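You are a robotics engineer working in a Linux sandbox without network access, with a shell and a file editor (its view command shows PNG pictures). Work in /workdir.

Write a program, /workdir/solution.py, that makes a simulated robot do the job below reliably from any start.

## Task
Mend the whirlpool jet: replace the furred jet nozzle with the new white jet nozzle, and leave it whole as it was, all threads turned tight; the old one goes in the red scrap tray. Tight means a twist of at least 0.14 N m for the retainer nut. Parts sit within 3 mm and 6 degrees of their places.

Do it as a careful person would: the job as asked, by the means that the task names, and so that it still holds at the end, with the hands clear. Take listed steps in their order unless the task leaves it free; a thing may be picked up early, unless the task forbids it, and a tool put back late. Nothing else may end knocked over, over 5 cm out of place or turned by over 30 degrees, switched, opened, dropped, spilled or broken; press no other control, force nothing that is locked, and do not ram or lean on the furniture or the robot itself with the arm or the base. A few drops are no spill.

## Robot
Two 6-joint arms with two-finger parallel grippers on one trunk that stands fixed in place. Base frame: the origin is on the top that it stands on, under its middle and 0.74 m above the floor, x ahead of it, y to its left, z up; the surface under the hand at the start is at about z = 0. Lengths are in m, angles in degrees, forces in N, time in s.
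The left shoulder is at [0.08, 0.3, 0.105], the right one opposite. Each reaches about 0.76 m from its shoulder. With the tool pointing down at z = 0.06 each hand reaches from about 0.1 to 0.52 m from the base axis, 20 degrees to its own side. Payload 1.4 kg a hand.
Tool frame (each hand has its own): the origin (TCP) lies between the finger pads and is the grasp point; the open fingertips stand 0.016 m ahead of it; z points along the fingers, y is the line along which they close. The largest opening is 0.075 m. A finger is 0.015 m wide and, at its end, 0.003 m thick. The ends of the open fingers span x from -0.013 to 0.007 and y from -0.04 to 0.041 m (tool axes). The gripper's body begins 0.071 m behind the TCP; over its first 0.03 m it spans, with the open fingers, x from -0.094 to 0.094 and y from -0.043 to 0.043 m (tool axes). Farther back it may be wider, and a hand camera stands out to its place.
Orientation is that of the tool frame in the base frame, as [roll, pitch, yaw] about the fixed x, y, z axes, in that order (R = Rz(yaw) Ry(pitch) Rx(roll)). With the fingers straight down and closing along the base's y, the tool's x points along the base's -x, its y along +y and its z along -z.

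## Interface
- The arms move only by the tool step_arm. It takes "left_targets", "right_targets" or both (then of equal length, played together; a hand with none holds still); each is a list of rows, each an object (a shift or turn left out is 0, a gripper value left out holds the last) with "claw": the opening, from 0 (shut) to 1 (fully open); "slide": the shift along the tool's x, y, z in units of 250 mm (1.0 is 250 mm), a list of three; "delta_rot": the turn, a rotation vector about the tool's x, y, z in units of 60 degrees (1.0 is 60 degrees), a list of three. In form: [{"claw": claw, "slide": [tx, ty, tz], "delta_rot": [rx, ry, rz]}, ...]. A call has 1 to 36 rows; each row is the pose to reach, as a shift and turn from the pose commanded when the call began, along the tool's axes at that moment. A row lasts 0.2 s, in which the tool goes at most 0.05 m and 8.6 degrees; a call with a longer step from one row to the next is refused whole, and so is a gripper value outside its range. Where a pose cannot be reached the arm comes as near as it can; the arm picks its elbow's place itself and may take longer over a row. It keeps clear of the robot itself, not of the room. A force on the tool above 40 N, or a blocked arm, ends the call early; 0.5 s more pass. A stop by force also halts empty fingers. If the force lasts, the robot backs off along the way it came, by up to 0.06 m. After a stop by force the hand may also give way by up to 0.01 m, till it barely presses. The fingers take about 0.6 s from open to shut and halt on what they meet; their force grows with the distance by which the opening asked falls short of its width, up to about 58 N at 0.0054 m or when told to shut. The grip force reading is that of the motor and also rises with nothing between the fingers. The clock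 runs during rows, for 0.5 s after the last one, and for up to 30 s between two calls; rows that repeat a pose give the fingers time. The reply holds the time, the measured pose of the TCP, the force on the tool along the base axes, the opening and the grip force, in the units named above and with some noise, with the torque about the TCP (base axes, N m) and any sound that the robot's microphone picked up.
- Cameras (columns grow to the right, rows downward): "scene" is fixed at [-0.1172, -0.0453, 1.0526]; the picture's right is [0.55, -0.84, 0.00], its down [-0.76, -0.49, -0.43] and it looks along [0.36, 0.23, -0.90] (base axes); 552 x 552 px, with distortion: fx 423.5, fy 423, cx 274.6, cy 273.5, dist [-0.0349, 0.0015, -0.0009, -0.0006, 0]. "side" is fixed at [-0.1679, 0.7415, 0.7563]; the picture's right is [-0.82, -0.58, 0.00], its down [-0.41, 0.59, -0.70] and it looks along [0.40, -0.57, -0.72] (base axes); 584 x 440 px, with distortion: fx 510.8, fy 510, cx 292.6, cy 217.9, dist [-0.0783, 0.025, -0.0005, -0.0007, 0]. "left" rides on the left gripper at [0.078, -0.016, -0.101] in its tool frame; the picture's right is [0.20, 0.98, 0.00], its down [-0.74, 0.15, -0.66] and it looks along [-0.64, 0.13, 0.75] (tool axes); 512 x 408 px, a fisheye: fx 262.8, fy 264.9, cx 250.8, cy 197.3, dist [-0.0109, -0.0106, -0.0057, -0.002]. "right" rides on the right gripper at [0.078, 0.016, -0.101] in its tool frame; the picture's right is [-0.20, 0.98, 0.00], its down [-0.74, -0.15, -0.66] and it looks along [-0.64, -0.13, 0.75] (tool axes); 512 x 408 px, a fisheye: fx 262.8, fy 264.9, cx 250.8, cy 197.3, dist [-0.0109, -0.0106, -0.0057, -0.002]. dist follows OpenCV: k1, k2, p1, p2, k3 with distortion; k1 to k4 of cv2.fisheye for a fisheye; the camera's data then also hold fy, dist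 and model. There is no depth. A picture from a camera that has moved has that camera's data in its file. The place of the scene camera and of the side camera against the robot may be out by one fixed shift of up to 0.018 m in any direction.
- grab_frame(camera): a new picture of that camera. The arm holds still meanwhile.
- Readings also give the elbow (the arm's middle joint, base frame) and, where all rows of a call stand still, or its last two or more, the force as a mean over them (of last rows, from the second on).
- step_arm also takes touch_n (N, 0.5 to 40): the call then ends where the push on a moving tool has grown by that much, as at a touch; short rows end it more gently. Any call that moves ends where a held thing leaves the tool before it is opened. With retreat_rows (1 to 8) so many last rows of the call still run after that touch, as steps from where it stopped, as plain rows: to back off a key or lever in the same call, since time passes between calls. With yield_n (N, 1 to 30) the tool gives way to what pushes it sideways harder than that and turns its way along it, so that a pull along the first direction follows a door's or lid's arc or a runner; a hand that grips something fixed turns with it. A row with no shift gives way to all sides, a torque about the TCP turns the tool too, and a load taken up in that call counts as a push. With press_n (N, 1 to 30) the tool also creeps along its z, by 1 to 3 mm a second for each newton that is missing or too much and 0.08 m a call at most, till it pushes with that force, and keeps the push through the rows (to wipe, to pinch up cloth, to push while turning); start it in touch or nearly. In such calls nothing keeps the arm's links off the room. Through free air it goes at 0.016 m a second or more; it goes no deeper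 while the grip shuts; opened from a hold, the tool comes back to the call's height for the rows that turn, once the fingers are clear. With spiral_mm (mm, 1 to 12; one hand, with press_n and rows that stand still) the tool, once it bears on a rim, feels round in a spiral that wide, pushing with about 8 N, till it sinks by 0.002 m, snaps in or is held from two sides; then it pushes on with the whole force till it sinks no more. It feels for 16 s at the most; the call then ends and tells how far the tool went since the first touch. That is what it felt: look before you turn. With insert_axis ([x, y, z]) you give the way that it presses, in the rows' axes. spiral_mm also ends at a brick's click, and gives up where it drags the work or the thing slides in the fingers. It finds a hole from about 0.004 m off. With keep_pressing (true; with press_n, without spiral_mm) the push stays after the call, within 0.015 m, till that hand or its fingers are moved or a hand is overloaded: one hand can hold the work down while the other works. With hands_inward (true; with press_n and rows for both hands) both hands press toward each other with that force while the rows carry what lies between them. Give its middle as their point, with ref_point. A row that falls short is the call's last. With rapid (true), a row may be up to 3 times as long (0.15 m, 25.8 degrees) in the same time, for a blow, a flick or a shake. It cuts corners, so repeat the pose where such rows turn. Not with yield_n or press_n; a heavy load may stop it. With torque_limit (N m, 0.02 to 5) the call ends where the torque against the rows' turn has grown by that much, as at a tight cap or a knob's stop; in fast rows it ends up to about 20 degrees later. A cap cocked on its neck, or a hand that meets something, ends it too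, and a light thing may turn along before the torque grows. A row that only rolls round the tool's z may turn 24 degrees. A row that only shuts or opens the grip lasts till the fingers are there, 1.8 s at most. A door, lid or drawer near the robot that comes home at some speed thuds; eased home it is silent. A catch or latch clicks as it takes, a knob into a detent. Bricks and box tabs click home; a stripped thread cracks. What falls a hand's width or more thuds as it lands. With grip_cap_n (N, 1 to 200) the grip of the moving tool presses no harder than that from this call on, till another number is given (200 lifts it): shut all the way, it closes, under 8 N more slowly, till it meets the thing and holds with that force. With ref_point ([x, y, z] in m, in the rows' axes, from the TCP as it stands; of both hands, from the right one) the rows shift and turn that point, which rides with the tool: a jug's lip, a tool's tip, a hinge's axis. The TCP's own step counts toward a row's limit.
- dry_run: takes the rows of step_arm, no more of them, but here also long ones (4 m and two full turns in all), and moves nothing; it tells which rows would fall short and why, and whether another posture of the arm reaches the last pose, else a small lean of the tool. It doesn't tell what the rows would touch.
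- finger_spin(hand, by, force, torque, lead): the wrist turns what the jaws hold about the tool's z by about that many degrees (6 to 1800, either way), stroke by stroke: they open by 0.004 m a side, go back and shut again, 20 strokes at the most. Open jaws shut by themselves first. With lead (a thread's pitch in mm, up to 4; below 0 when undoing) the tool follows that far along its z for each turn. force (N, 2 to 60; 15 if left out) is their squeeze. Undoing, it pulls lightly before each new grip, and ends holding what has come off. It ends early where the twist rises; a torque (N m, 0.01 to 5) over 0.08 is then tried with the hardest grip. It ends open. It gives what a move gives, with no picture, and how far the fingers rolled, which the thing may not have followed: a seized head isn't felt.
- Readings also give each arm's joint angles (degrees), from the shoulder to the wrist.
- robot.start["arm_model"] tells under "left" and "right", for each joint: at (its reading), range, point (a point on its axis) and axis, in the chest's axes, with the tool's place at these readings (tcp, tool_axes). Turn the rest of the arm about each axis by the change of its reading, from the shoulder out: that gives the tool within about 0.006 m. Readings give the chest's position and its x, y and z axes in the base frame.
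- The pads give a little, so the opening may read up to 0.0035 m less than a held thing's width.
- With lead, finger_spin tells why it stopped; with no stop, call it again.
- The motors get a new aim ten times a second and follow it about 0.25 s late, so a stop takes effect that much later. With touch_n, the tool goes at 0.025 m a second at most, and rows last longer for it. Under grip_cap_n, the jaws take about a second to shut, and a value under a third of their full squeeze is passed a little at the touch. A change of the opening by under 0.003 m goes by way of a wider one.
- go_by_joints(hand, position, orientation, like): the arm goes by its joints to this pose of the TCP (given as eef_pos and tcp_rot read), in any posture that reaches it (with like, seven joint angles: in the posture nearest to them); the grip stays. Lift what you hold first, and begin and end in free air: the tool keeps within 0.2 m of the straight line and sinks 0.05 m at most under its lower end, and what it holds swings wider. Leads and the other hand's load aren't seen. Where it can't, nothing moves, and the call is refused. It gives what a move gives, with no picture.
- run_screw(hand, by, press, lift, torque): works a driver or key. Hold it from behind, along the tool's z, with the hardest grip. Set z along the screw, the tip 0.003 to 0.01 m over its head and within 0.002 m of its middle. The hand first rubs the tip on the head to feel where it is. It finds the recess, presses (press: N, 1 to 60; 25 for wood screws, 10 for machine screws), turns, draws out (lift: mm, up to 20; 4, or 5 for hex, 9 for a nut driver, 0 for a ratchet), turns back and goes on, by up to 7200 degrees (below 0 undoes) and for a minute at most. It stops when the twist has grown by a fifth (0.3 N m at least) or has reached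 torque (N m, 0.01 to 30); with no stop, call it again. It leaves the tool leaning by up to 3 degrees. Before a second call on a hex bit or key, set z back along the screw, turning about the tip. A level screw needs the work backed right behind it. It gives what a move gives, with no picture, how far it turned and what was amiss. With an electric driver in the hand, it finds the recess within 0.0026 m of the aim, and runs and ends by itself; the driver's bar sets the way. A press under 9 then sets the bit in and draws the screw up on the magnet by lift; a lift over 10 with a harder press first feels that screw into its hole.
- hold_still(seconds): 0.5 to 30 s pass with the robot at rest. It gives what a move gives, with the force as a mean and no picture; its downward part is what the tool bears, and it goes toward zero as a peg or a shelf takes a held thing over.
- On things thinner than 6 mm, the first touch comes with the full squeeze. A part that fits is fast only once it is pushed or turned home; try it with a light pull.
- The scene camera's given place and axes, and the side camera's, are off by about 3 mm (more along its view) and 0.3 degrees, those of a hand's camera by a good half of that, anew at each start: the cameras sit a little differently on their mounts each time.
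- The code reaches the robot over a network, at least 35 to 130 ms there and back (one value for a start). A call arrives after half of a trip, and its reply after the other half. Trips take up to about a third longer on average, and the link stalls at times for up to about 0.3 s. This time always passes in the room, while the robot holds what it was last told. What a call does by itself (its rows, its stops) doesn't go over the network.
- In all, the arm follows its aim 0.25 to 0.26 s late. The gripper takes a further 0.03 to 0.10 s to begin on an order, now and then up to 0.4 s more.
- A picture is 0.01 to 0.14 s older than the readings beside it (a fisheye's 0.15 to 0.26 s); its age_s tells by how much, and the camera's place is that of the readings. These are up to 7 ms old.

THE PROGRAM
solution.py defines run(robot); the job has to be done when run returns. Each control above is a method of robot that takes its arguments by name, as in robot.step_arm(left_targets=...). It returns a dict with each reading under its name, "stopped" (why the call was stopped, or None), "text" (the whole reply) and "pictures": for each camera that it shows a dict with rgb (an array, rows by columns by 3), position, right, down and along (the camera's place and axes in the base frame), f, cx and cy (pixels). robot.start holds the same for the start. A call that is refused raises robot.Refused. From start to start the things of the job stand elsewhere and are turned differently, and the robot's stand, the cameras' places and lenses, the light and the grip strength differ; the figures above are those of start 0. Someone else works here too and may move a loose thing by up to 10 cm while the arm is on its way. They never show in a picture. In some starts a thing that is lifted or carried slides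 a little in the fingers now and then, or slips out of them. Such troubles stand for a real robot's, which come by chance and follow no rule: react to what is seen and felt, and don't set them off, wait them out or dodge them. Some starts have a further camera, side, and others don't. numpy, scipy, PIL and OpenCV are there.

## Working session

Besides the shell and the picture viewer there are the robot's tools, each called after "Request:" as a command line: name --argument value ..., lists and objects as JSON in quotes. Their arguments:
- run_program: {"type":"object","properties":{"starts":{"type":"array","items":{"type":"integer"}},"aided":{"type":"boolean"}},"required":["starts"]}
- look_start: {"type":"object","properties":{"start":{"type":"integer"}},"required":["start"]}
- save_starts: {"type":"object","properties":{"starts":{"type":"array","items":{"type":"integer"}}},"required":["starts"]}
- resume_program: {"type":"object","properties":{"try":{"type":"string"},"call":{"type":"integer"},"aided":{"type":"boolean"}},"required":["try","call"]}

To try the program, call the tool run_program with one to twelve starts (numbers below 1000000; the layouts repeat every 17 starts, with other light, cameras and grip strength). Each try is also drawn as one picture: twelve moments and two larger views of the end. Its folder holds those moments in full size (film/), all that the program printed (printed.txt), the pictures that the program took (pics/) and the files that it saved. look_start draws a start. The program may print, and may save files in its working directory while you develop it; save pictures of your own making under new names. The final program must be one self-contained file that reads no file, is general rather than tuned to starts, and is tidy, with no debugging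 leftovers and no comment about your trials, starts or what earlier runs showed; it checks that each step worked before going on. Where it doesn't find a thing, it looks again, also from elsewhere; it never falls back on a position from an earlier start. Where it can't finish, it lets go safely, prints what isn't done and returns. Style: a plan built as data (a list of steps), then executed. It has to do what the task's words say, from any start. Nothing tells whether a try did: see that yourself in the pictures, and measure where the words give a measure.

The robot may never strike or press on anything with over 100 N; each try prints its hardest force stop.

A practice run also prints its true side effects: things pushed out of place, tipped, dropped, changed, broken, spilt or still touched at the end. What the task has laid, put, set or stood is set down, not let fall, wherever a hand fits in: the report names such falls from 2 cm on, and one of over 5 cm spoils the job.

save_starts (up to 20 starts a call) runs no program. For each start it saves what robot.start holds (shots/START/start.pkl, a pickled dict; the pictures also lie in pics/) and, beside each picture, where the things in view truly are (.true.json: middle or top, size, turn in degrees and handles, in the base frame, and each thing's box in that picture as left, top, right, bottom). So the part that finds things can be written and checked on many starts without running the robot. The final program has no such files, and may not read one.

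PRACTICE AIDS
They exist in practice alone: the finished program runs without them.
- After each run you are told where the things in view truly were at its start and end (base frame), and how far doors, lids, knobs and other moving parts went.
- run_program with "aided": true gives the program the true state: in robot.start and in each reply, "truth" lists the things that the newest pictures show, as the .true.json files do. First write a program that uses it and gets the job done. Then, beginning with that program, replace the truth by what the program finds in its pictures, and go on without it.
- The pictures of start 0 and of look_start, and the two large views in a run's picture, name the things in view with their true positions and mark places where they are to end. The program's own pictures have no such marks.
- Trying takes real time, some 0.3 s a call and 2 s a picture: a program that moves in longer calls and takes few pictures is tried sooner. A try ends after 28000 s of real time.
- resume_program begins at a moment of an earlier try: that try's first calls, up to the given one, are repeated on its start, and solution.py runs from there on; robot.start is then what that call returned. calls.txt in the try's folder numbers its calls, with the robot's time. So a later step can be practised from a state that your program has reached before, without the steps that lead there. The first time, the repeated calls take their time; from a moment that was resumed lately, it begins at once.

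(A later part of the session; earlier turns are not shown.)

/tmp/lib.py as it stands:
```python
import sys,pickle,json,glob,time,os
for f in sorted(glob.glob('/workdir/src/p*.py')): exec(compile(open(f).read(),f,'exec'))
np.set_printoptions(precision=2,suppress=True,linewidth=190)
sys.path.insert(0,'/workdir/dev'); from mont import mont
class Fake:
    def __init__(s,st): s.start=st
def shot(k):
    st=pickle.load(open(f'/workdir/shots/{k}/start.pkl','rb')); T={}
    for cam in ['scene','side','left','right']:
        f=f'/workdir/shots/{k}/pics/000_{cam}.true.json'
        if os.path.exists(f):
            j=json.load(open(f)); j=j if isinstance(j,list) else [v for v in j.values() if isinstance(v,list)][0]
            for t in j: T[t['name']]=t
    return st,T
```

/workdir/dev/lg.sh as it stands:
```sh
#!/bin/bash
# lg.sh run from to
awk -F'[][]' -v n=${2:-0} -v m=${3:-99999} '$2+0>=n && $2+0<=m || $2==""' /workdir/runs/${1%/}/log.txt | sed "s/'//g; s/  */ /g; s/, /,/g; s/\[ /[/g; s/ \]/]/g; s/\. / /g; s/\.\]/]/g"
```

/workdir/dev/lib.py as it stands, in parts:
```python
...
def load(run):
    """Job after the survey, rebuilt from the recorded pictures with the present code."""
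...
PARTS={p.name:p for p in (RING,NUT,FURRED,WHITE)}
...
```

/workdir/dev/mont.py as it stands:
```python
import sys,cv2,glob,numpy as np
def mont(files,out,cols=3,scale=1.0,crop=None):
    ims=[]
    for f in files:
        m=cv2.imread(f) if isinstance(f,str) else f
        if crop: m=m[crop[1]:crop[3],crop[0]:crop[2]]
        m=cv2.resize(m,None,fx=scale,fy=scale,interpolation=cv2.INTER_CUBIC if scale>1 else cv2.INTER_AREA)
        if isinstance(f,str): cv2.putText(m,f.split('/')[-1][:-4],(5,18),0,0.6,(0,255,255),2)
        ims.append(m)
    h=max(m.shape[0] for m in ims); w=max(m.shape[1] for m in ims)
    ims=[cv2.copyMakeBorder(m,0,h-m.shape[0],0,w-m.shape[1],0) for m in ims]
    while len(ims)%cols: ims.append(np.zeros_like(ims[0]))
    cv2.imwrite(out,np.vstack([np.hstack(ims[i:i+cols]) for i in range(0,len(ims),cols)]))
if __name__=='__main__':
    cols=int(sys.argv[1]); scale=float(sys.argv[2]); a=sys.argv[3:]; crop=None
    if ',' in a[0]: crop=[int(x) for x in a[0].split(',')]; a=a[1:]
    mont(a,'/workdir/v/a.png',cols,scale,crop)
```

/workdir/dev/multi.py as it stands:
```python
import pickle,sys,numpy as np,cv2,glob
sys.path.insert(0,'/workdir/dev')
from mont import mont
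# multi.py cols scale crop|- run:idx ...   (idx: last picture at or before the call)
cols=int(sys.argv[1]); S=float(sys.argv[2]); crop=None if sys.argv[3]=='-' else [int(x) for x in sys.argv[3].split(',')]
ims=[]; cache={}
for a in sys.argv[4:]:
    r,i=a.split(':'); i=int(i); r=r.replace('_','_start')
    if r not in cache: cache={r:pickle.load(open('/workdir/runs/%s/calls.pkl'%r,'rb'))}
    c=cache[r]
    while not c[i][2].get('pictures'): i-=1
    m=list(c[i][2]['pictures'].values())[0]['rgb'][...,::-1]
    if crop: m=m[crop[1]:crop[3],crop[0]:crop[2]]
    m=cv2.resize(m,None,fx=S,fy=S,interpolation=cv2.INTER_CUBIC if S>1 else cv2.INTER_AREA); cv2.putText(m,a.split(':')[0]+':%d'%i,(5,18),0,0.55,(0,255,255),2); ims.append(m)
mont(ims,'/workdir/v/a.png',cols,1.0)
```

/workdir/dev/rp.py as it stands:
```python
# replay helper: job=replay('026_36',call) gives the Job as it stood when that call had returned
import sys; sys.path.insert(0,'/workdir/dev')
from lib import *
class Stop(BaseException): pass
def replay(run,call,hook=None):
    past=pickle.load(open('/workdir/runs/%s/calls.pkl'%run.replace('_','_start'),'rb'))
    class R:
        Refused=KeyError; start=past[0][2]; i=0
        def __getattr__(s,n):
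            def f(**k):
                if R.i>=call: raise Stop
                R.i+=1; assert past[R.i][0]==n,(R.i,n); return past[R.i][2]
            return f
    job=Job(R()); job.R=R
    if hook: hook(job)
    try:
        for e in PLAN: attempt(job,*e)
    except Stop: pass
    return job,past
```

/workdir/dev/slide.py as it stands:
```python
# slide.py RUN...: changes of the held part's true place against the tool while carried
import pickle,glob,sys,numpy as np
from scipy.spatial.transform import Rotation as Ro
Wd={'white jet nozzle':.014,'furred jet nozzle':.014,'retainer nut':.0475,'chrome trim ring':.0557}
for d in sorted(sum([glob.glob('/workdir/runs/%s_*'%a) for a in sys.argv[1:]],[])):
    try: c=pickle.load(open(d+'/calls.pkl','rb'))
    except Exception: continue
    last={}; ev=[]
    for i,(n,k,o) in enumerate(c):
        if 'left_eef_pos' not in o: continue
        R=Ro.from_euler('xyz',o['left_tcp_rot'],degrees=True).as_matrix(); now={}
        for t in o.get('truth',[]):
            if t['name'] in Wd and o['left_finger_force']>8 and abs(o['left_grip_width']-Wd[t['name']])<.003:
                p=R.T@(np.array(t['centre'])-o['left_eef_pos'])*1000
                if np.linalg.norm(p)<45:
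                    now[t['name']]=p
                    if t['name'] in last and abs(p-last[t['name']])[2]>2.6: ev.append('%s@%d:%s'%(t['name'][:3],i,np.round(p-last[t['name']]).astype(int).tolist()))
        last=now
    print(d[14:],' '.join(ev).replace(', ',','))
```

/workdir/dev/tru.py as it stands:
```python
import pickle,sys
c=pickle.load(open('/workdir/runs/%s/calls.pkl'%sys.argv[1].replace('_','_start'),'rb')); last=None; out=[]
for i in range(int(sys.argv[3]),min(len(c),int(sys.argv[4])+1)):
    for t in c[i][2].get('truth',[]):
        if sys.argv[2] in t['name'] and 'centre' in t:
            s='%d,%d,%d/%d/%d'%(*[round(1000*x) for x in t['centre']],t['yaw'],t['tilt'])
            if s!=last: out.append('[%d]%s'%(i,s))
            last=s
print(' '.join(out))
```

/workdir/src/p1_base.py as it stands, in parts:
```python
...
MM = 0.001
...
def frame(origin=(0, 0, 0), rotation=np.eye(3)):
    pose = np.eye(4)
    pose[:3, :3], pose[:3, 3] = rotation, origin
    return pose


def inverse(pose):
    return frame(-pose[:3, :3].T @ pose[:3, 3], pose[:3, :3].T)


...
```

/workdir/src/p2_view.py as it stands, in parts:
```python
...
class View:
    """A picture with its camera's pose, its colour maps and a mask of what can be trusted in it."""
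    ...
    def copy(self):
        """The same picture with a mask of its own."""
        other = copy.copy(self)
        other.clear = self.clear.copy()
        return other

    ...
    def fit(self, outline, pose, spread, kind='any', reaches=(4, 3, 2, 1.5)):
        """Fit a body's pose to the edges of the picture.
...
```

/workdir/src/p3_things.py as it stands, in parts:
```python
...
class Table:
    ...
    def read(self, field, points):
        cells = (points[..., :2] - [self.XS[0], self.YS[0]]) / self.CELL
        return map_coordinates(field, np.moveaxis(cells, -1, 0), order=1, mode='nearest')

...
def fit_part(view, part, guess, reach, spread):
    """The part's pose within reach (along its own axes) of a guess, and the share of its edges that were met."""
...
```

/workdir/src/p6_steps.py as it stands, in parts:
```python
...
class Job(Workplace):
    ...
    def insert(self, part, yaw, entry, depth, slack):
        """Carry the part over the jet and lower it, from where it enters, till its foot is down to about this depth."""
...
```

Request:
run_program --starts '[87,37,39,40,41,42,43,46]' --aided true

```text
start 87: the program ran to its end; ended at 624 s after 633 calls; force stops 0; side effects: none; picture: runs/027_start87/film.png
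truly, at the start (base frame, m): white jet nozzle middle [0.138, 0.248, 0.018], turned 136.0 degrees; retainer nut middle [0.23, 0.287, 0.074], turned -90.0 degrees; chrome trim ring middle [0.23, 0.287, 0.073], turned -90.0 degrees; furred jet nozzle middle [0.23, 0.287, 0.083], turned -90.0 degrees; jet scrap top [0.191, 0.117, 0.004], turned -157.0 degrees; jet leaflet middle [0.517, 0.253, 0.133], turned -92.0 degrees; drain cover middle [0.36, -0.333, 0.004], turned -90.0 degrees; drain leaflet middle [0.544, -0.243, 0.133], turned -90.0 degrees; green mosaic tile middle [0.388, -0.088, 0.006], turned -88.0 degrees; white mosaic tile middle [0.308, -0.088, 0.006], turned -87.0 degrees; red scrap tray middle [0.191, 0.117, 0.013], turned -157.0 degrees; green mosaic tile middle [0.228, -0.088, 0.006], turned -95.0 degrees; spacer block middle [0.145, -0.203, 0.007], turned 0.0 degrees; blue mosaic tile middle [0.388, -0.003, 0.006], turned -92.0 degrees; blue mosaic tile middle [0.308, -0.003, 0.006], turned -86.0 degrees; spacer block middle [0.145, -0.103, 0.007], turned 0.0 degrees
truly, at the end (base frame, m): white jet nozzle middle [0.23, 0.287, 0.083], turned 130.0 degrees; retainer nut middle [0.23, 0.287, 0.074], turned -32.0 degrees; chrome trim ring middle [0.23, 0.287, 0.073], turned -90.0 degrees; furred jet nozzle middle [0.194, 0.116, 0.022], turned -140.0 degrees; jet scrap top [0.191, 0.117, 0.004], turned -157.0 degrees; drain cover middle [0.36, -0.333, 0.004], turned -90.0 degrees; drain leaflet middle [0.544, -0.243, 0.133], turned -90.0 degrees; red scrap tray middle [0.191, 0.117, 0.013], turned -157.0 degrees; green mosaic tile middle [0.388, -0.088, 0.006], turned -88.0 degrees; white mosaic tile middle [0.308, -0.088, 0.006], turned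 -87.0 degrees; spacer block middle [0.145, -0.203, 0.007], turned 0.0 degrees; green mosaic tile middle [0.228, -0.088, 0.006], turned -95.0 degrees; jet leaflet middle [0.517, 0.253, 0.133], turned -92.0 degrees; blue mosaic tile middle [0.388, -0.003, 0.006], turned -92.0 degrees; blue mosaic tile middle [0.308, -0.003, 0.006], turned -86.0 degrees; spacer block middle [0.145, -0.103, 0.007], turned 0.0 degrees

start 37: the program ran to its end; ended at 714 s after 564 calls; force stops 0; side effects: none; picture: runs/027_start37/film.png
truly, at the start (base frame, m): white jet nozzle middle [0.293, 0.019, 0.018], turned -87.0 degrees; retainer nut middle [0.28, 0.137, 0.074], turned -90.0 degrees; chrome trim ring middle [0.28, 0.137, 0.073], turned -90.0 degrees; furred jet nozzle middle [0.28, 0.137, 0.083], turned -90.0 degrees; jet scrap top [0.265, 0.294, 0.004], turned -87.0 degrees; white mosaic tile middle [0.358, -0.238, 0.006], turned -87.0 degrees; green mosaic tile middle [0.438, -0.238, 0.006], turned -88.0 degrees; green mosaic tile middle [0.278, -0.238, 0.006], turned -95.0 degrees; red scrap tray middle [0.265, 0.294, 0.013], turned -87.0 degrees; blue mosaic tile middle [0.358, -0.153, 0.006], turned -86.0 degrees; blue mosaic tile middle [0.438, -0.153, 0.006], turned -92.0 degrees; drain leaflet middle [0.594, -0.393, 0.133], turned -90.0 degrees; jet leaflet middle [0.53, 0.126, 0.133], turned -80.0 degrees; white mosaic tile middle [0.278, -0.153, 0.006], turned -93.0 degrees; drain cover middle [0.41, -0.483, 0.004], turned -90.0 degrees; spacer block middle [0.195, -0.253, 0.007], turned 0.0 degrees
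truly, at the end (base frame, m): white jet nozzle middle [0.28, 0.137, 0.083], turned -79.0 degrees; retainer nut middle [0.28, 0.137, 0.074], turned -22.0 degrees; chrome trim ring middle [0.28, 0.137, 0.073], turned -162.0 degrees; furred jet nozzle middle [0.261, 0.294, 0.022], turned -54.0 degrees; jet scrap top [0.265, 0.294, 0.004], turned -87.0 degrees; white mosaic tile middle [0.358, -0.238, 0.006], turned -87.0 degrees; green mosaic tile middle [0.438, -0.238, 0.006], turned -88.0 degrees; green mosaic tile middle [0.278, -0.238, 0.006], turned -95.0 degrees; blue mosaic tile middle [0.358, -0.153, 0.006], turned -86.0 degrees; blue mosaic tile middle [0.438, -0.153, 0.006], turned -92.0 degrees; drain leaflet middle [0.594, -0.393, 0.133], turned -90.0 degrees; red scrap tray middle [0.265, 0.294, 0.013], turned -87.0 degrees; white mosaic tile middle [0.278, -0.153, 0.006], turned -93.0 degrees; drain cover middle [0.41, -0.483, 0.004], turned -90.0 degrees; spacer block middle [0.195, -0.253, 0.007], turned 0.0 degrees; spacer block middle [0.195, -0.353, 0.007], turned 0.0 degrees

start 39: the program ran to its end; ended at 430 s after 354 calls; force stops 0; side effects: none; picture: runs/027_start39/film.png
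truly, at the start (base frame, m): white jet nozzle middle [0.15, 0.395, 0.018], turned 64.0 degrees; retainer nut middle [0.23, 0.287, 0.074], turned -90.0 degrees; chrome trim ring middle [0.23, 0.287, 0.073], turned -90.0 degrees; furred jet nozzle middle [0.23, 0.287, 0.083], turned -90.0 degrees; jet scrap top [0.274, 0.433, 0.004], turned -97.0 degrees; jet leaflet middle [0.503, 0.272, 0.133], turned -94.0 degrees; drain cover middle [0.36, -0.333, 0.004], turned -90.0 degrees; drain leaflet middle [0.544, -0.243, 0.133], turned -90.0 degrees; red scrap tray middle [0.274, 0.433, 0.013], turned -97.0 degrees; green mosaic tile middle [0.388, -0.088, 0.006], turned -88.0 degrees; white mosaic tile middle [0.308, -0.088, 0.006], turned -87.0 degrees; green mosaic tile middle [0.228, -0.088, 0.006], turned -95.0 degrees; spacer block middle [0.145, -0.203, 0.007], turned 0.0 degrees; blue mosaic tile middle [0.388, -0.003, 0.006], turned -92.0 degrees; blue mosaic tile middle [0.308, -0.003, 0.006], turned -86.0 degrees; spacer block middle [0.145, -0.103, 0.007], turned 0.0 degrees
truly, at the end (base frame, m): seat ring middle [0.23, 0.287, 0.061], turned -96.0 degrees; white jet nozzle middle [0.238, 0.287, 0.081], turned 60.0 degrees; retainer nut middle [0.12, 0.139, 0.011], turned 180.0 degrees; chrome trim ring middle [0.225, 0.143, 0.017], turned -130.0 degrees; furred jet nozzle middle [0.274, 0.432, 0.022], turned -93.0 degrees; jet scrap top [0.274, 0.433, 0.004], turned -97.0 degrees; drain cover middle [0.36, -0.333, 0.004], turned -90.0 degrees; drain leaflet middle [0.544, -0.243, 0.133], turned -90.0 degrees; red scrap tray middle [0.274, 0.433, 0.013], turned -97.0 degrees; green mosaic tile middle [0.388, -0.088, 0.006], turned -88.0 degrees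; white mosaic tile middle [0.308, -0.088, 0.006], turned -87.0 degrees; jet leaflet middle [0.503, 0.272, 0.133], turned -94.0 degrees; green mosaic tile middle [0.228, -0.088, 0.006], turned -95.0 degrees; spacer block middle [0.145, -0.203, 0.007], turned 0.0 degrees; blue mosaic tile middle [0.388, -0.003, 0.006], turned -92.0 degrees; blue mosaic tile middle [0.308, -0.003, 0.006], turned -86.0 degrees

start 40: the program ran to its end; ended at 626 s after 495 calls; force stops 0; side effects: none; picture: runs/027_start40/film.png
truly, at the start (base frame, m): white jet nozzle middle [0.287, 0.216, 0.018], turned 140.0 degrees; retainer nut middle [0.28, 0.337, 0.074], turned -90.0 degrees; chrome trim ring middle [0.28, 0.337, 0.073], turned -90.0 degrees; furred jet nozzle middle [0.28, 0.337, 0.083], turned -90.0 degrees; jet scrap top [0.212, 0.489, 0.004], turned -95.0 degrees; drain cover middle [0.41, -0.283, 0.004], turned -90.0 degrees; jet leaflet middle [0.524, 0.312, 0.133], turned -93.0 degrees; drain leaflet middle [0.594, -0.193, 0.133], turned -90.0 degrees; spacer block middle [0.195, -0.153, 0.007], turned 0.0 degrees; blue mosaic tile middle [0.358, 0.047, 0.006], turned -86.0 degrees; blue mosaic tile middle [0.438, 0.047, 0.006], turned -92.0 degrees; white mosaic tile middle [0.358, -0.038, 0.006], turned -87.0 degrees; green mosaic tile middle [0.438, -0.038, 0.006], turned -88.0 degrees; red scrap tray middle [0.212, 0.489, 0.013], turned -95.0 degrees; white mosaic tile middle [0.278, 0.047, 0.006], turned -93.0 degrees; green mosaic tile middle [0.278, -0.038, 0.006], turned -95.0 degrees
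truly, at the end (base frame, m): white jet nozzle middle [0.28, 0.337, 0.083], turned -159.0 degrees; retainer nut middle [0.28, 0.337, 0.074], turned -38.0 degrees; chrome trim ring middle [0.28, 0.337, 0.073], turned -90.0 degrees; furred jet nozzle middle [0.213, 0.488, 0.022], turned -148.0 degrees; jet scrap top [0.212, 0.489, 0.004], turned -95.0 degrees; drain cover middle [0.41, -0.283, 0.004], turned -90.0 degrees; drain leaflet middle [0.594, -0.193, 0.133], turned -90.0 degrees; red scrap tray middle [0.212, 0.489, 0.013], turned -95.0 degrees; jet leaflet middle [0.524, 0.312, 0.133], turned -93.0 degrees; spacer block middle [0.195, -0.153, 0.007], turned 0.0 degrees; white mosaic tile middle [0.358, -0.038, 0.006], turned -87.0 degrees; green mosaic tile middle [0.438, -0.038, 0.006], turned -88.0 degrees; green mosaic tile middle [0.278, -0.038, 0.006], turned -95.0 degrees; white mosaic tile middle [0.278, 0.047, 0.006], turned -93.0 degrees; hair basket middle [0.2, 0.047, 0.023], turned -90.0 degrees; spacer block middle [0.195, -0.053, 0.007], turned 0.0 degrees

start 41: the program ran to its end; ended at 632 s after 528 calls; force stops 0; side effects: none; picture: runs/027_start41/film.png
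truly, at the start (base frame, m): white jet nozzle middle [0.349, 0.127, 0.018], turned 0.0 degrees; retainer nut middle [0.28, 0.137, 0.074], turned -90.0 degrees; chrome trim ring middle [0.28, 0.137, 0.073], turned -90.0 degrees; furred jet nozzle middle [0.28, 0.137, 0.083], turned -90.0 degrees; jet scrap top [0.26, 0.284, 0.004], turned -94.0 degrees; red scrap tray middle [0.26, 0.284, 0.013], turned -94.0 degrees; white mosaic tile middle [0.358, -0.238, 0.006], turned -87.0 degrees; green mosaic tile middle [0.438, -0.238, 0.006], turned -88.0 degrees; green mosaic tile middle [0.278, -0.238, 0.006], turned -95.0 degrees; blue mosaic tile middle [0.358, -0.153, 0.006], turned -86.0 degrees; blue mosaic tile middle [0.438, -0.153, 0.006], turned -92.0 degrees; drain leaflet middle [0.594, -0.393, 0.133], turned -90.0 degrees; white mosaic tile middle [0.278, -0.153, 0.006], turned -93.0 degrees; drain cover middle [0.41, -0.483, 0.004], turned -90.0 degrees; spacer block middle [0.195, -0.253, 0.007], turned 0.0 degrees; spacer block middle [0.195, -0.353, 0.007], turned 0.0 degrees
truly, at the end (base frame, m): white jet nozzle middle [0.28, 0.137, 0.083], turned -37.0 degrees; retainer nut middle [0.28, 0.137, 0.074], turned -18.0 degrees; chrome trim ring middle [0.28, 0.137, 0.073], turned -106.0 degrees; furred jet nozzle middle [0.257, 0.282, 0.022], turned -56.0 degrees; jet scrap top [0.26, 0.284, 0.004], turned -94.0 degrees; white mosaic tile middle [0.358, -0.238, 0.006], turned -87.0 degrees; green mosaic tile middle [0.438, -0.238, 0.006], turned -88.0 degrees; green mosaic tile middle [0.278, -0.238, 0.006], turned -95.0 degrees; blue mosaic tile middle [0.358, -0.153, 0.006], turned -86.0 degrees; blue mosaic tile middle [0.438, -0.153, 0.006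], turned -92.0 degrees; red scrap tray middle [0.26, 0.284, 0.013], turned -94.0 degrees; drain leaflet middle [0.594, -0.393, 0.133], turned -90.0 degrees; white mosaic tile middle [0.278, -0.153, 0.006], turned -93.0 degrees; drain cover middle [0.41, -0.483, 0.004], turned -90.0 degrees; jet leaflet middle [0.506, 0.12, 0.133], turned -81.0 degrees; spacer block middle [0.195, -0.253, 0.007], turned 0.0 degrees

start 42: the program ran to its end; ended at 446 s after 370 calls; force stops 0; side effects: none; picture: runs/027_start42/film.png
truly, at the start (base frame, m): white jet nozzle middle [0.252, 0.084, 0.018], turned -63.0 degrees; chrome trim ring middle [0.23, 0.287, 0.073], turned -90.0 degrees; furred jet nozzle middle [0.23, 0.287, 0.083], turned -90.0 degrees; jet scrap top [0.225, 0.439, 0.004], turned -74.0 degrees; jet leaflet middle [0.5, 0.282, 0.133], turned -80.0 degrees; drain cover middle [0.36, -0.333, 0.004], turned -90.0 degrees; drain leaflet middle [0.544, -0.243, 0.133], turned -90.0 degrees; green mosaic tile middle [0.388, -0.088, 0.006], turned -88.0 degrees; white mosaic tile middle [0.308, -0.088, 0.006], turned -87.0 degrees; red scrap tray middle [0.225, 0.439, 0.013], turned -74.0 degrees; green mosaic tile middle [0.228, -0.088, 0.006], turned -95.0 degrees; spacer block middle [0.145, -0.203, 0.007], turned 0.0 degrees; blue mosaic tile middle [0.388, -0.003, 0.006], turned -92.0 degrees; blue mosaic tile middle [0.308, -0.003, 0.006], turned -86.0 degrees; spacer block middle [0.145, -0.103, 0.007], turned 0.0 degrees; white mosaic tile middle [0.228, -0.003, 0.006], turned -93.0 degrees
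truly, at the end (base frame, m): seat ring middle [0.23, 0.287, 0.061], turned -100.0 degrees; white jet nozzle middle [0.238, 0.286, 0.081], turned -45.0 degrees; retainer nut middle [0.327, 0.143, 0.011], turned -139.0 degrees; chrome trim ring middle [0.182, 0.134, 0.017], turned -135.0 degrees; furred jet nozzle middle [0.226, 0.441, 0.022], turned -119.0 degrees; jet scrap top [0.225, 0.439, 0.004], turned -74.0 degrees; drain cover middle [0.36, -0.333, 0.004], turned -90.0 degrees; drain leaflet middle [0.544, -0.243, 0.133], turned -90.0 degrees; red scrap tray middle [0.225, 0.439, 0.013], turned -74.0 degrees; green mosaic tile middle [0.388, -0.088, 0.006], turned -88.0 degrees; white mosaic tile middle [0.308, -0.088, 0.006], turned -87.0 degrees; jet leaflet middle [0.5, 0.282, 0.133], turned -80.0 degrees; green mosaic tile middle [0.228, -0.088, 0.006], turned -95.0 degrees; spacer block middle [0.145, -0.203, 0.007], turned 0.0 degrees; blue mosaic tile middle [0.388, -0.003, 0.006], turned -92.0 degrees; blue mosaic tile middle [0.308, -0.003, 0.006], turned -86.0 degrees

start 43: the program ran to its end; ended at 653 s after 532 calls; force stops 0; side effects: none; picture: runs/027_start43/film.png
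truly, at the start (base frame, m): white jet nozzle middle [0.141, 0.162, 0.018], turned -163.0 degrees; chrome trim ring middle [0.23, 0.187, 0.073], turned -90.0 degrees; furred jet nozzle middle [0.23, 0.187, 0.083], turned -90.0 degrees; jet scrap top [0.192, 0.364, 0.004], turned -86.0 degrees; drain leaflet middle [0.544, -0.343, 0.133], turned -90.0 degrees; green mosaic tile middle [0.388, -0.188, 0.006], turned -88.0 degrees; jet leaflet middle [0.505, 0.18, 0.133], turned -84.0 degrees; white mosaic tile middle [0.308, -0.188, 0.006], turned -87.0 degrees; drain cover middle [0.36, -0.433, 0.004], turned -90.0 degrees; blue mosaic tile middle [0.388, -0.103, 0.006], turned -92.0 degrees; green mosaic tile middle [0.228, -0.188, 0.006], turned -95.0 degrees; blue mosaic tile middle [0.308, -0.103, 0.006], turned -86.0 degrees; red scrap tray middle [0.192, 0.364, 0.013], turned -86.0 degrees; spacer block middle [0.145, -0.303, 0.007], turned 0.0 degrees; white mosaic tile middle [0.228, -0.103, 0.006], turned -93.0 degrees; spacer block middle [0.145, -0.203, 0.007], turned 0.0 degrees
truly, at the end (base frame, m): white jet nozzle middle [0.23, 0.187, 0.083], turned -48.0 degrees; retainer nut middle [0.23, 0.187, 0.074], turned -33.0 degrees; chrome trim ring middle [0.23, 0.187, 0.073], turned -90.0 degrees; furred jet nozzle middle [0.191, 0.362, 0.022], turned -83.0 degrees; jet scrap top [0.192, 0.364, 0.004], turned -86.0 degrees; drain leaflet middle [0.544, -0.343, 0.133], turned -90.0 degrees; green mosaic tile middle [0.388, -0.188, 0.006], turned -88.0 degrees; white mosaic tile middle [0.308, -0.188, 0.006], turned -87.0 degrees; drain cover middle [0.36, -0.433, 0.004], turned -90.0 degrees; blue mosaic tile middle [0.388, -0.103, 0.006], turned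 -92.0 degrees; green mosaic tile middle [0.228, -0.188, 0.006], turned -95.0 degrees; red scrap tray middle [0.192, 0.364, 0.013], turned -86.0 degrees; blue mosaic tile middle [0.308, -0.103, 0.006], turned -86.0 degrees; spacer block middle [0.145, -0.303, 0.007], turned 0.0 degrees; jet leaflet middle [0.505, 0.18, 0.133], turned -84.0 degrees; white mosaic tile middle [0.228, -0.103, 0.006], turned -93.0 degrees

start 46: the program ran to its end; ended at 684 s after 583 calls; force stops 0; side effects: none; picture: runs/027_start46/film.png
truly, at the start (base frame, m): white jet nozzle middle [0.194, -0.006, 0.018], turned 42.0 degrees; retainer nut middle [0.23, 0.187, 0.074], turned -90.0 degrees; chrome trim ring middle [0.23, 0.187, 0.073], turned -90.0 degrees; furred jet nozzle middle [0.23, 0.187, 0.083], turned -90.0 degrees; jet scrap top [0.24, 0.34, 0.004], turned -101.0 degrees; red scrap tray middle [0.24, 0.34, 0.013], turned -101.0 degrees; drain leaflet middle [0.544, -0.343, 0.133], turned -90.0 degrees; green mosaic tile middle [0.388, -0.188, 0.006], turned -88.0 degrees; white mosaic tile middle [0.308, -0.188, 0.006], turned -87.0 degrees; drain cover middle [0.36, -0.433, 0.004], turned -90.0 degrees; jet leaflet middle [0.492, 0.183, 0.133], turned -83.0 degrees; blue mosaic tile middle [0.388, -0.103, 0.006], turned -92.0 degrees; green mosaic tile middle [0.228, -0.188, 0.006], turned -95.0 degrees; blue mosaic tile middle [0.308, -0.103, 0.006], turned -86.0 degrees; spacer block middle [0.145, -0.303, 0.007], turned 0.0 degrees; white mosaic tile middle [0.228, -0.103, 0.006], turned -93.0 degrees
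truly, at the end (base frame, m): white jet nozzle middle [0.23, 0.187, 0.083], turned 75.0 degrees; retainer nut middle [0.23, 0.187, 0.074], turned -130.0 degrees; chrome trim ring middle [0.23, 0.187, 0.073], turned -90.0 degrees; furred jet nozzle middle [0.241, 0.338, 0.022], turned -56.0 degrees; jet scrap top [0.24, 0.34, 0.004], turned -101.0 degrees; drain leaflet middle [0.544, -0.343, 0.133], turned -90.0 degrees; green mosaic tile middle [0.388, -0.188, 0.006], turned -88.0 degrees; white mosaic tile middle [0.308, -0.188, 0.006], turned -87.0 degrees; drain cover middle [0.36, -0.433, 0.004], turned -90.0 degrees; red scrap tray middle [0.24, 0.34, 0.013], turned -101.0 degrees; blue mosaic tile middle [0.388, -0.103, 0.006], turned -92.0 degrees; green mosaic tile middle [0.228, -0.188, 0.006], turned -95.0 degrees; blue mosaic tile middle [0.308, -0.103, 0.006], turned -86.0 degrees; jet leaflet middle [0.492, 0.183, 0.133], turned -83.0 degrees; spacer block middle [0.145, -0.303, 0.007], turned 0.0 degrees; white mosaic tile middle [0.228, -0.103, 0.006], turned -93.0 degrees
```

```bash
cd /workdir; python3 dev/ev.py 027 | cut -c1-170; for s in 39 42; do python3 dev/tru.py 027_$s "white jet" 0 600 | tr ' ' '\n' | tail -22 | tr '\n' ' '; echo; done; python3 dev/slide.py 027 | cut -c1-200 | grep -E "(whi|fur|chr)"
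```

```text
## 027_start37 calls 565 t714 lower 2 2 -3 3 -1 2 27 -2 | R moved@434
## 027_start39 calls 355 t430 lower 2 3 4 -2 | W tilt61@293
     [310] seat the white nozzle: the white nozzle does not sit in its place
     [323] seat the white nozzle: the fingers did not close on the white nozzle
     [336] seat the white nozzle: the fingers did not close on the white nozzle
     [349] seat the white nozzle: the fingers did not close on the white nozzle
     [354] not done: seat the white nozzle; screw the retainer nut on tight; snap the trim ring on; stand clear
## 027_start40 calls 496 t626 lower -1 -1 -1 -2 6 -0 -3 | W moved@55
## 027_start41 calls 529 t632 lower 0 1 -3 3 -2 1 -3 | 
## 027_start42 calls 371 t446 lower -2 1 -4 -5 | W tilt62@301
     [318] seat the white nozzle: the white nozzle does not sit in its place
     [337] seat the white nozzle: the fingers did not close on the white nozzle
     [352] seat the white nozzle: the fingers did not close on the white nozzle
     [365] seat the white nozzle: the fingers did not close on the white nozzle
     [370] not done: seat the white nozzle; screw the retainer nut on tight; snap the trim ring on; stand clear
## 027_start43 calls 533 t653 lower 6 0 0 -2 -1 1 -3 | 
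## 027_start46 calls 584 t684 lower 3 1 -2 -3 6 -0 26 -2 | 
     [399] screw the retainer nut on tight: the retainer nut does not go into its place
## 027_start87 calls 634 t624 lower 0 -1 1 -3 6 -0 -2 | 
[253]146,394,108/65/2 [255]233,291,110/65/2 [258]226,287,109/62/4 [261]226,290,103/64/4 [264]226,285,100/64/4 [266]226,285,99/64/4 [267]223,289,113/63/5 [270]223,284,111/63/7 [273]220,289,110/63/7 [276]218,284,119/63/8 [279]218,287,115/63/8 [282]219,286,109/63/8 [285]219,286,104/63/7 [287]219,286,98/63/7 [289]219,286,95/63/8 [293]238,288,81/78/61 [322]238,287,81/64/59 [323]238,288,81/65/61 [335]238,287,81/58/59 [336]238,287,81/59/61 [348]238,287,81/60/60 [349]238,287,81/60/61 
[0]252,84,18/-63/0 [260]252,83,46/-63/1 [263]251,85,109/-63/1 [265]225,287,110/-22/0 [268]226,287,108/-22/2 [271]224,287,105/-22/3 [274]223,287,104/-22/6 [277]222,287,112/-22/6 [280]223,287,106/-22/6 [283]225,286,103/-22/6 [285]224,286,103/-22/6 [286]221,286,115/-22/6 [289]221,286,113/-22/9 [292]218,286,110/-22/9 [295]213,286,106/-23/11 [297]213,286,100/-23/11 [299]213,286,96/-23/11 [301]237,289,81/-40/62 [336]239,287,81/-36/59 [364]238,286,81/-44/60 [365]238,286,81/-45/61 
027_start37 chr@66:[-1,1,5] ret@393:[3,3,-3] ret@402:[3,3,-3] chr@461:[0,-1,9] chr@466:[2,2,-4]
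```

```bash
cd /workdir && dev/lg.sh 027_start42 262 301 | grep -E "fit_part|in_hand|held" | cut -c1-150; python3 dev/multi.py 4 1.6 170,70,330,240 027_42:267 027_42:270 027_42:273 027_42:294 027_39:257 027_39:260 027_39:263 027_39:284
```

```text
[266] fit_part (white nozzle) -> (<[226.2 284.1 87.5] z[1.8 -0.1] y-4>,0.712)
[266] in_hand <[-0.7 0.7 39.5] z[-1.5 -0.1] y-180>
[266] jet <[230.4 284.2 54.4] z[-0.4 0] y1> held <[-3.9 -0 33.2] z[2.1 -0.1] y-4>
[269] fit_part (white nozzle) -> (<[228.6 284.4 83.8] z[1.3 -0.3] y-4>,0.709)
[269] in_hand <[-1.5 1 41.5] z[-2.8 -0.4] y-180>
[269] jet <[230.2 284.1 54.7] z[-0.4 -0.1] y1> held <[-1.4 0.3 29.1] z[1.7 -0.2] y-4>
[272] fit_part (white nozzle) -> (<[227.9 285 78.5] z[2.2 -0.4] y-4>,0.508)
[272] in_hand <[-2.5 1.7 43.7] z[-5 -0.5] y-180>
[272] jet <[230.4 283.8 54.8] z[-0.4 -0.3] y1> held <[-2.2 1.3 23.7] z[2.6 -0.1] y-4>
[275] fit_part (white nozzle) -> (<[228.2 283.8 77.9] z[-0.3 -0.4] y-4>,0.779)
[275] in_hand <[-2.1 1.4 43.5] z[-5.3 -0.6] y-180>
[275] jet <[230.5 283.1 54.8] z[-0.4 -0.2] y0> held <[-2.2 0.8 23.2] z[0 -0.1] y-4>
[278] fit_part (white nozzle) -> (<[229.5 284.6 83.1] z[1.1 -0.5] y-4>,0.434)
[278] fit_part (white nozzle) -> (<[226.5 283.6 89.7] z[-7.3 -0] y-4>,0.571)
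[278] fit_part (white nozzle) -> (<[218.8 283 85.2] z[11.2 -1.2] y-4>,0.458)
[278] fit_part (white nozzle) -> (<[229.5 283.5 88] z[-18.2 0.7] y-4>,0.56)
[278] fit_part (white nozzle) -> (<[214.7 284.6 85.8] z[19.9 -1.7] y-4>,0.466)
[278] fit_part (white nozzle) -> (<[246.7 282.7 91.3] z[-28.6 1.4] y-4>,0)
[278] fit_part (white nozzle) -> (<[214.5 285.6 83] z[29.3 -2.3] y-4>,0.355)
[278] in_hand <[-2.1 1.4 43.5] z[-5.3 -0.6] y-180>
[278] jet <[230.3 283.2 55.4] z[-0.4 -0.3] y1> held <[-3 0.9 31.4] z[0.4 -0.1] y-5>
[281] fit_part (white nozzle) -> (<[230.8 284.3 77.5] z[0.7 -0.5] y-4>,0.448)
[281] fit_part (white nozzle) -> (<[227.6 283.2 84.5] z[-7.9 -0] y-4>,0.625)
[281] fit_part (white nozzle) -> (<[218 285.3 80.5] z[15.4 -1.6] y-4>,0.581)
[281] fit_part (white nozzle) -> (<[230.9 283.3 82] z[-18.4 0.7] y-4>,0.604)
[281] fit_part (white nozzle) -> (<[218.5 285.4 78.8] z[17.7 -1.7] y-4>,0.619)
[281] fit_part (white nozzle) -> (<[242.4 281.7 91.2] z[-28.7 1.4] y-4>,0)
[281] fit_part (white nozzle) -> (<[211.1 284 89.4] z[28.5 -2.3] y-4>,0.347)
[281] in_hand <[-2.1 1.4 43.5] z[-5.3 -0.6] y-180>
[281] jet <[230.6 283.1 55] z[-0.2 -0.3] y0> held <[-1.9 0.7 25.7] z[0.1 -0.1] y-4>
[284] fit_part (white nozzle) -> (<[231.9 283.7 74] z[0.8 -0.6] y-4>,0.478)
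[284] in_hand <[-4 2.2 47.3] z[-6.3 -0.6] y-180>
[284] jet <[230.4 283.3 55.1] z[-0.3 -0.2] y0> held <[1.5 0.5 19] z[1 -0.4] y-5>
[287] fit_part (white nozzle) -> (<[228.6 283.8 84.5] z[2.1 -0.8] y-4>,0.55)
[287] in_hand <[-4.3 2 49] z[-8 -0.8] y-180>
[287] jet <[230.1 283.5 55.7] z[-0.5 -0.5] y1> held <[-1.3 0.5 28.8] z[2.5 -0.3] y-5>
[290] fit_part (white nozzle) -> (<[232.2 283.9 79.5] z[0.3 -0.8] y-4>,0.539)
[290] in_hand <[-5.9 2.7 51.9] z[-8.6 -0.9] y-180>
[290] jet <[230.7 283.2 55] z[-0.3 -0.3] y1> held <[1.7 0.8 24.5] z[0.6 -0.5] y-5>
[293] fit_part (white nozzle) -> (<[233.7 284.1 72] z[1.6 -0.6] y-4>,0.53)
[293] in_hand <[-8.6 3.7 57.6] z[-10.5 -1] y-180>
[293] jet <[230.7 283.2 55.1] z[-0.5 -0.2] y1> held <[3.1 0.9 16.9] z[2 -0.5] y-5>
```

View /workdir/v/a.png

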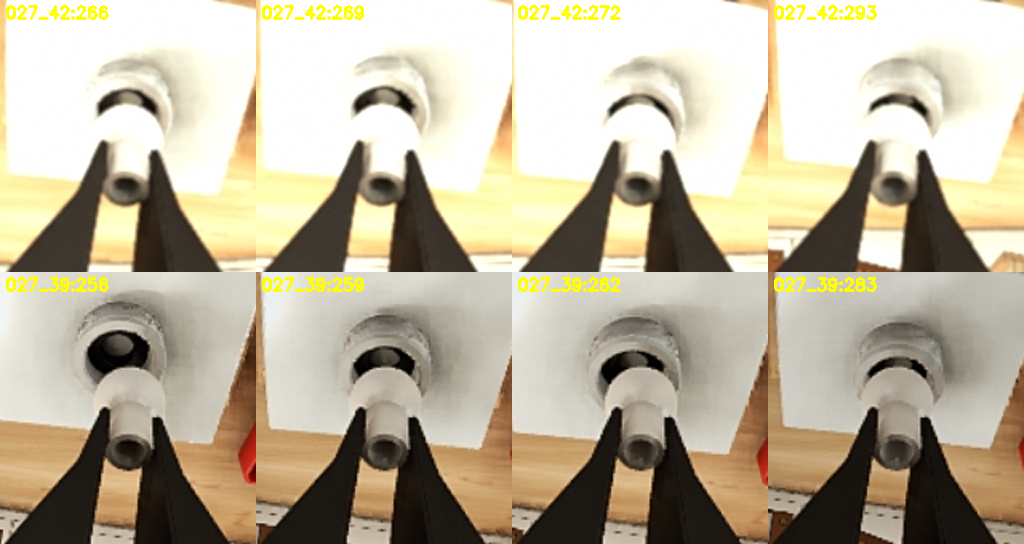

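```bash
cd /workdir && cp -r src dev/src_027 && cat > /tmp/g.py <<'E'
exec(open('/workdir/dev/rp.py').read())
import io,contextlib
D=[]
for r in (37,39,40,41,42,43,46,87):
    def hook(job):
        f,co=job.see_held,job.close_on
        def c2(part,pose): co(part,pose); D.append(dict(run=r,part=part.name,grip=job.in_hand.copy(),looks=[]))
        def g(view):
            f(view); D[-1]['looks'].append((job.R.i,view.lens,view.pose,view.clear.copy(),job.arm.pose,job.in_hand.copy()))
        job.see_held,job.close_on=g,c2
    with contextlib.redirect_stdout(io.StringIO()): replay('027_%d'%r,9999,hook)
D=[d for d in D if d['looks']]
pickle.dump(D,open('/workdir/data/held.pkl','wb')); print(len(D),sum(len(d['looks']) for d in D))
E
python3 /tmp/g.py
cat > /tmp/h.py <<'E'
import sys; sys.path.insert(0,'/workdir/dev')
from lib import *
np.set_printoptions(precision=1)
D=pickle.load(open('/workdir/data/held.pkl','rb'))
f=lambda p:'%.1f,%.1f,%.1f/%.0f'%(*p[:3,3]*1000,np.degrees(p[0,2]))
for d in D:
    if len(d['looks'])<3: continue
    part=PARTS[d['part']]; cur=d['grip']; out=[]
    for i,lens,vp,clear,tool,old in d['looks']:
        v=View(lens,vp); v.clear=clear
        kept=v.fit(part.outline,tool@cur,np.full(6,0.01),reaches=(1.5,))[1]
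        pose,share=fit_part(v,part,tool@frame(4*MM*Z)@d['grip'],(5*MM,MM,10*MM),(3,0.6,4,0.6,1.5))
        if share>max(0.45,kept+0.1): cur=inverse(tool)@pose; out.append('[%s %.2f>%.2f]'%(f(cur),share,kept))
        else: out.append('.')
    print(d['run'],d['part'][:5],f(d['grip']),''.join(out),'old',f(d['looks'][-1][5]))
E
python3 /tmp/h.py
```

```text
Traceback (most recent call last):
  File "/tmp/g.py", line 11, in <module>
    with contextlib.redirect_stdout(io.StringIO()): replay('027_%d'%r,9999,hook)
                                                    ~~~~~~^^^^^^^^^^^^^^^^^^^^^^
  File "<string>", line 17, in replay
  File "/workdir/src/p6_steps.py", line 514, in attempt
    step(job, *parts)
    ~~~~^^^^^^^^^^^^^
  File "/workdir/src/p6_steps.py", line 432, in screw_on
    self.insert(part, STROKE, BOSS_HEIGHT + 8 * MM, part.seat + 6 * MM, 5 * MM)
    ~~~~~~~~~~~^^^^^^^^^^^^^^^^^^^^^^^^^^^^^^^^^^^^^^^^^^^^^^^^^^^^^^^^^^^^^^^^
  File "/workdir/src/p6_steps.py", line 385, in insert
    self.bring(part, yaw)
    ~~~~~~~~~~^^^^^^^^^^^
  File "/workdir/src/p6_steps.py", line 365, in bring
    self.fetch(part)
    ~~~~~~~~~~^^^^^^
  File "/workdir/src/p6_steps.py", line 338, in fetch
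    pose, grip = self.approach(part)
                 ~~~~~~~~~~~~~^^^^^^
  File "/workdir/src/p6_steps.py", line 322, in approach
    self.locate(part)
    ~~~~~~~~~~~^^^^^^
  File "/workdir/src/p6_steps.py", line 303, in locate
    if part in self.places and self.confirm(part):
                               ~~~~~~~~~~~~^^^^^^
  File "/workdir/src/p6_steps.py", line 293, in confirm
    view = self.look_at(self.places[part][:3, 3], (0.085, 0.11, 0.14), part, near)
  File "/workdir/src/p5_job.py", line 170, in look_at
    self.travel(tools[self.choose(tools, merits, self.body(arm.opening or None))])
                      ~~~~~~~~~~~^^^^^^^^^^^^^^^^^^^^^^^^^^^^^^^^^^^^^^^^^^^^^^^
  File "/workdir/src/p5_job.py", line 95, in choose
    if self.arm.can_take(tools[index], rise, margin):
       ~~~~~~~~~~~~~~~~~^^^^^^^^^^^^^^^^^^^^^^^^^^^^
  File "/workdir/src/p4_arm.py", line 173, in can_take
    return self.within_reach(pose) and self.within_reach(above) and self.keeps_off_itself(above, pose, *astray)
                                                                    ~~~~~~~~~~~~~~~~~~~~~^^^^^^^^^^^^^^^^^^^^^^
  File "/workdir/src/p4_arm.py", line 167, in keeps_off_itself
    return self.falls_short([*lead_in, *path]) <= len(lead_in)
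           ~~~~~~~~~~~~~~~~^^^^^^^^^^^^^^^^^^^
  File "/workdir/src/p4_arm.py", line 158, in falls_short
    text = self.robot.dry_run(**{self.hand + '_targets': self.rows(path)})['text']
           ~~~~~~~~~~~~~~~~~~^^^^^^^^^^^^^^^^^^^^^^^^^^^^^^^^^^^^^^^^^^^^^
  File "<string>", line 12, in f
AssertionError: (354, 'dry_run')
Traceback (most recent call last):
  File "/tmp/h.py", line 4, in <module>
    D=pickle.load(open('/workdir/data/held.pkl','rb'))
                  ~~~~^^^^^^^^^^^^^^^^^^^^^^^^^^^^^^^
FileNotFoundError: [Errno 2] No such file or directory: '/workdir/data/held.pkl'
```

```bash
cd /workdir && sed -i 's/    except Stop: pass/    except (Stop,IndexError): pass\n    except AssertionError as e: print("diverged",run,e,file=sys.stderr)/' dev/rp.py && python3 /tmp/g.py && python3 /tmp/h.py
```

```text
47 177
37 white -0.3,-1.2,39.2/0 [1.6,0.2,36.4/-0 0.79>0.33]... old 2.8,-0.2,33.3/1
37 retai 0.1,-0.8,20.3/0 [0.6,0.5,19.6/1 0.82>0.23]......... old 0.2,0.7,20.0/1
37 trim  0.3,0.0,26.5/-0 [1.2,0.2,25.1/-1 0.87>0.39]...... old 1.3,0.2,24.9/-1
39 white 1.0,-0.1,39.9/-0 [-0.7,0.8,42.1/0 0.76>0.39]......... old -4.3,2.4,52.3/-8
40 white 0.4,0.3,40.6/-0 [0.6,0.2,39.9/-1 0.81>0.63]... old 0.5,0.2,40.2/-1
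40 retai -0.7,-1.2,21.1/-0 [-0.3,0.1,21.1/0 0.84>0.26]... old 0.1,0.0,20.7/-0
40 trim  0.9,-1.8,27.5/0 [0.1,-0.0,26.6/-1 0.83>0.15]......... old 0.1,0.0,26.5/-1
41 white 0.2,0.1,39.7/0 .[0.7,0.2,38.8/-0 0.82>0.71].. old 0.5,0.2,39.5/-1
41 retai 0.3,-0.5,21.4/-0 [-0.0,0.4,21.6/1 0.84>0.32]...[1.8,0.5,21.0/0 0.71>0.14].. old 1.5,0.6,21.4/0
41 trim  0.1,-0.5,25.7/0 [2.0,0.0,24.9/-1 0.87>0.24]... old 2.1,-0.1,24.7/-1
42 white -1.7,0.6,38.8/0 [-1.3,1.1,39.9/-1 0.54>0.19]..[-1.0,0.9,39.6/-1 0.78>0.63]...... old -8.6,3.7,57.6/-11
43 white -0.0,0.3,40.1/0 [0.8,0.2,39.4/-1 0.79>0.58]... old 0.7,0.1,40.0/-2
43 retai 0.1,0.1,20.0/0 [0.2,0.4,19.4/0 0.78>0.54]... old 0.7,0.5,18.9/-0
43 trim  0.4,-0.2,27.1/-0 [0.4,0.0,26.7/-1 0.81>0.52]... old 0.4,-0.1,26.7/-1
46 white -0.5,-0.8,39.8/0 [-0.1,0.3,38.2/-0 0.82>0.19]......... old -0.3,0.5,38.9/-1
46 retai 0.3,-0.4,20.4/0 [0.6,0.5,20.3/1 0.78>0.32]................... old 0.9,0.6,19.8/1
46 trim  2.4,-1.1,27.5/-0 [2.5,0.1,27.3/-0 0.81>0.29]...... old 2.6,0.1,27.2/-0
87 white -0.6,-0.6,40.5/1 [-0.3,0.3,39.2/-0 0.78>0.28]... old -0.9,0.5,41.4/-3
87 retai -0.9,-0.3,20.4/0 [-0.7,0.5,20.6/0 0.77>0.48]...... old -1.0,0.4,20.9/1
87 trim  -0.2,0.3,26.7/0 [-0.5,0.1,25.9/-0 0.84>0.29]...... old -0.6,0.1,26.3/-0diverged 027_39 (354, 'dry_run')
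diverged 027_42 (370, 'dry_run')
```

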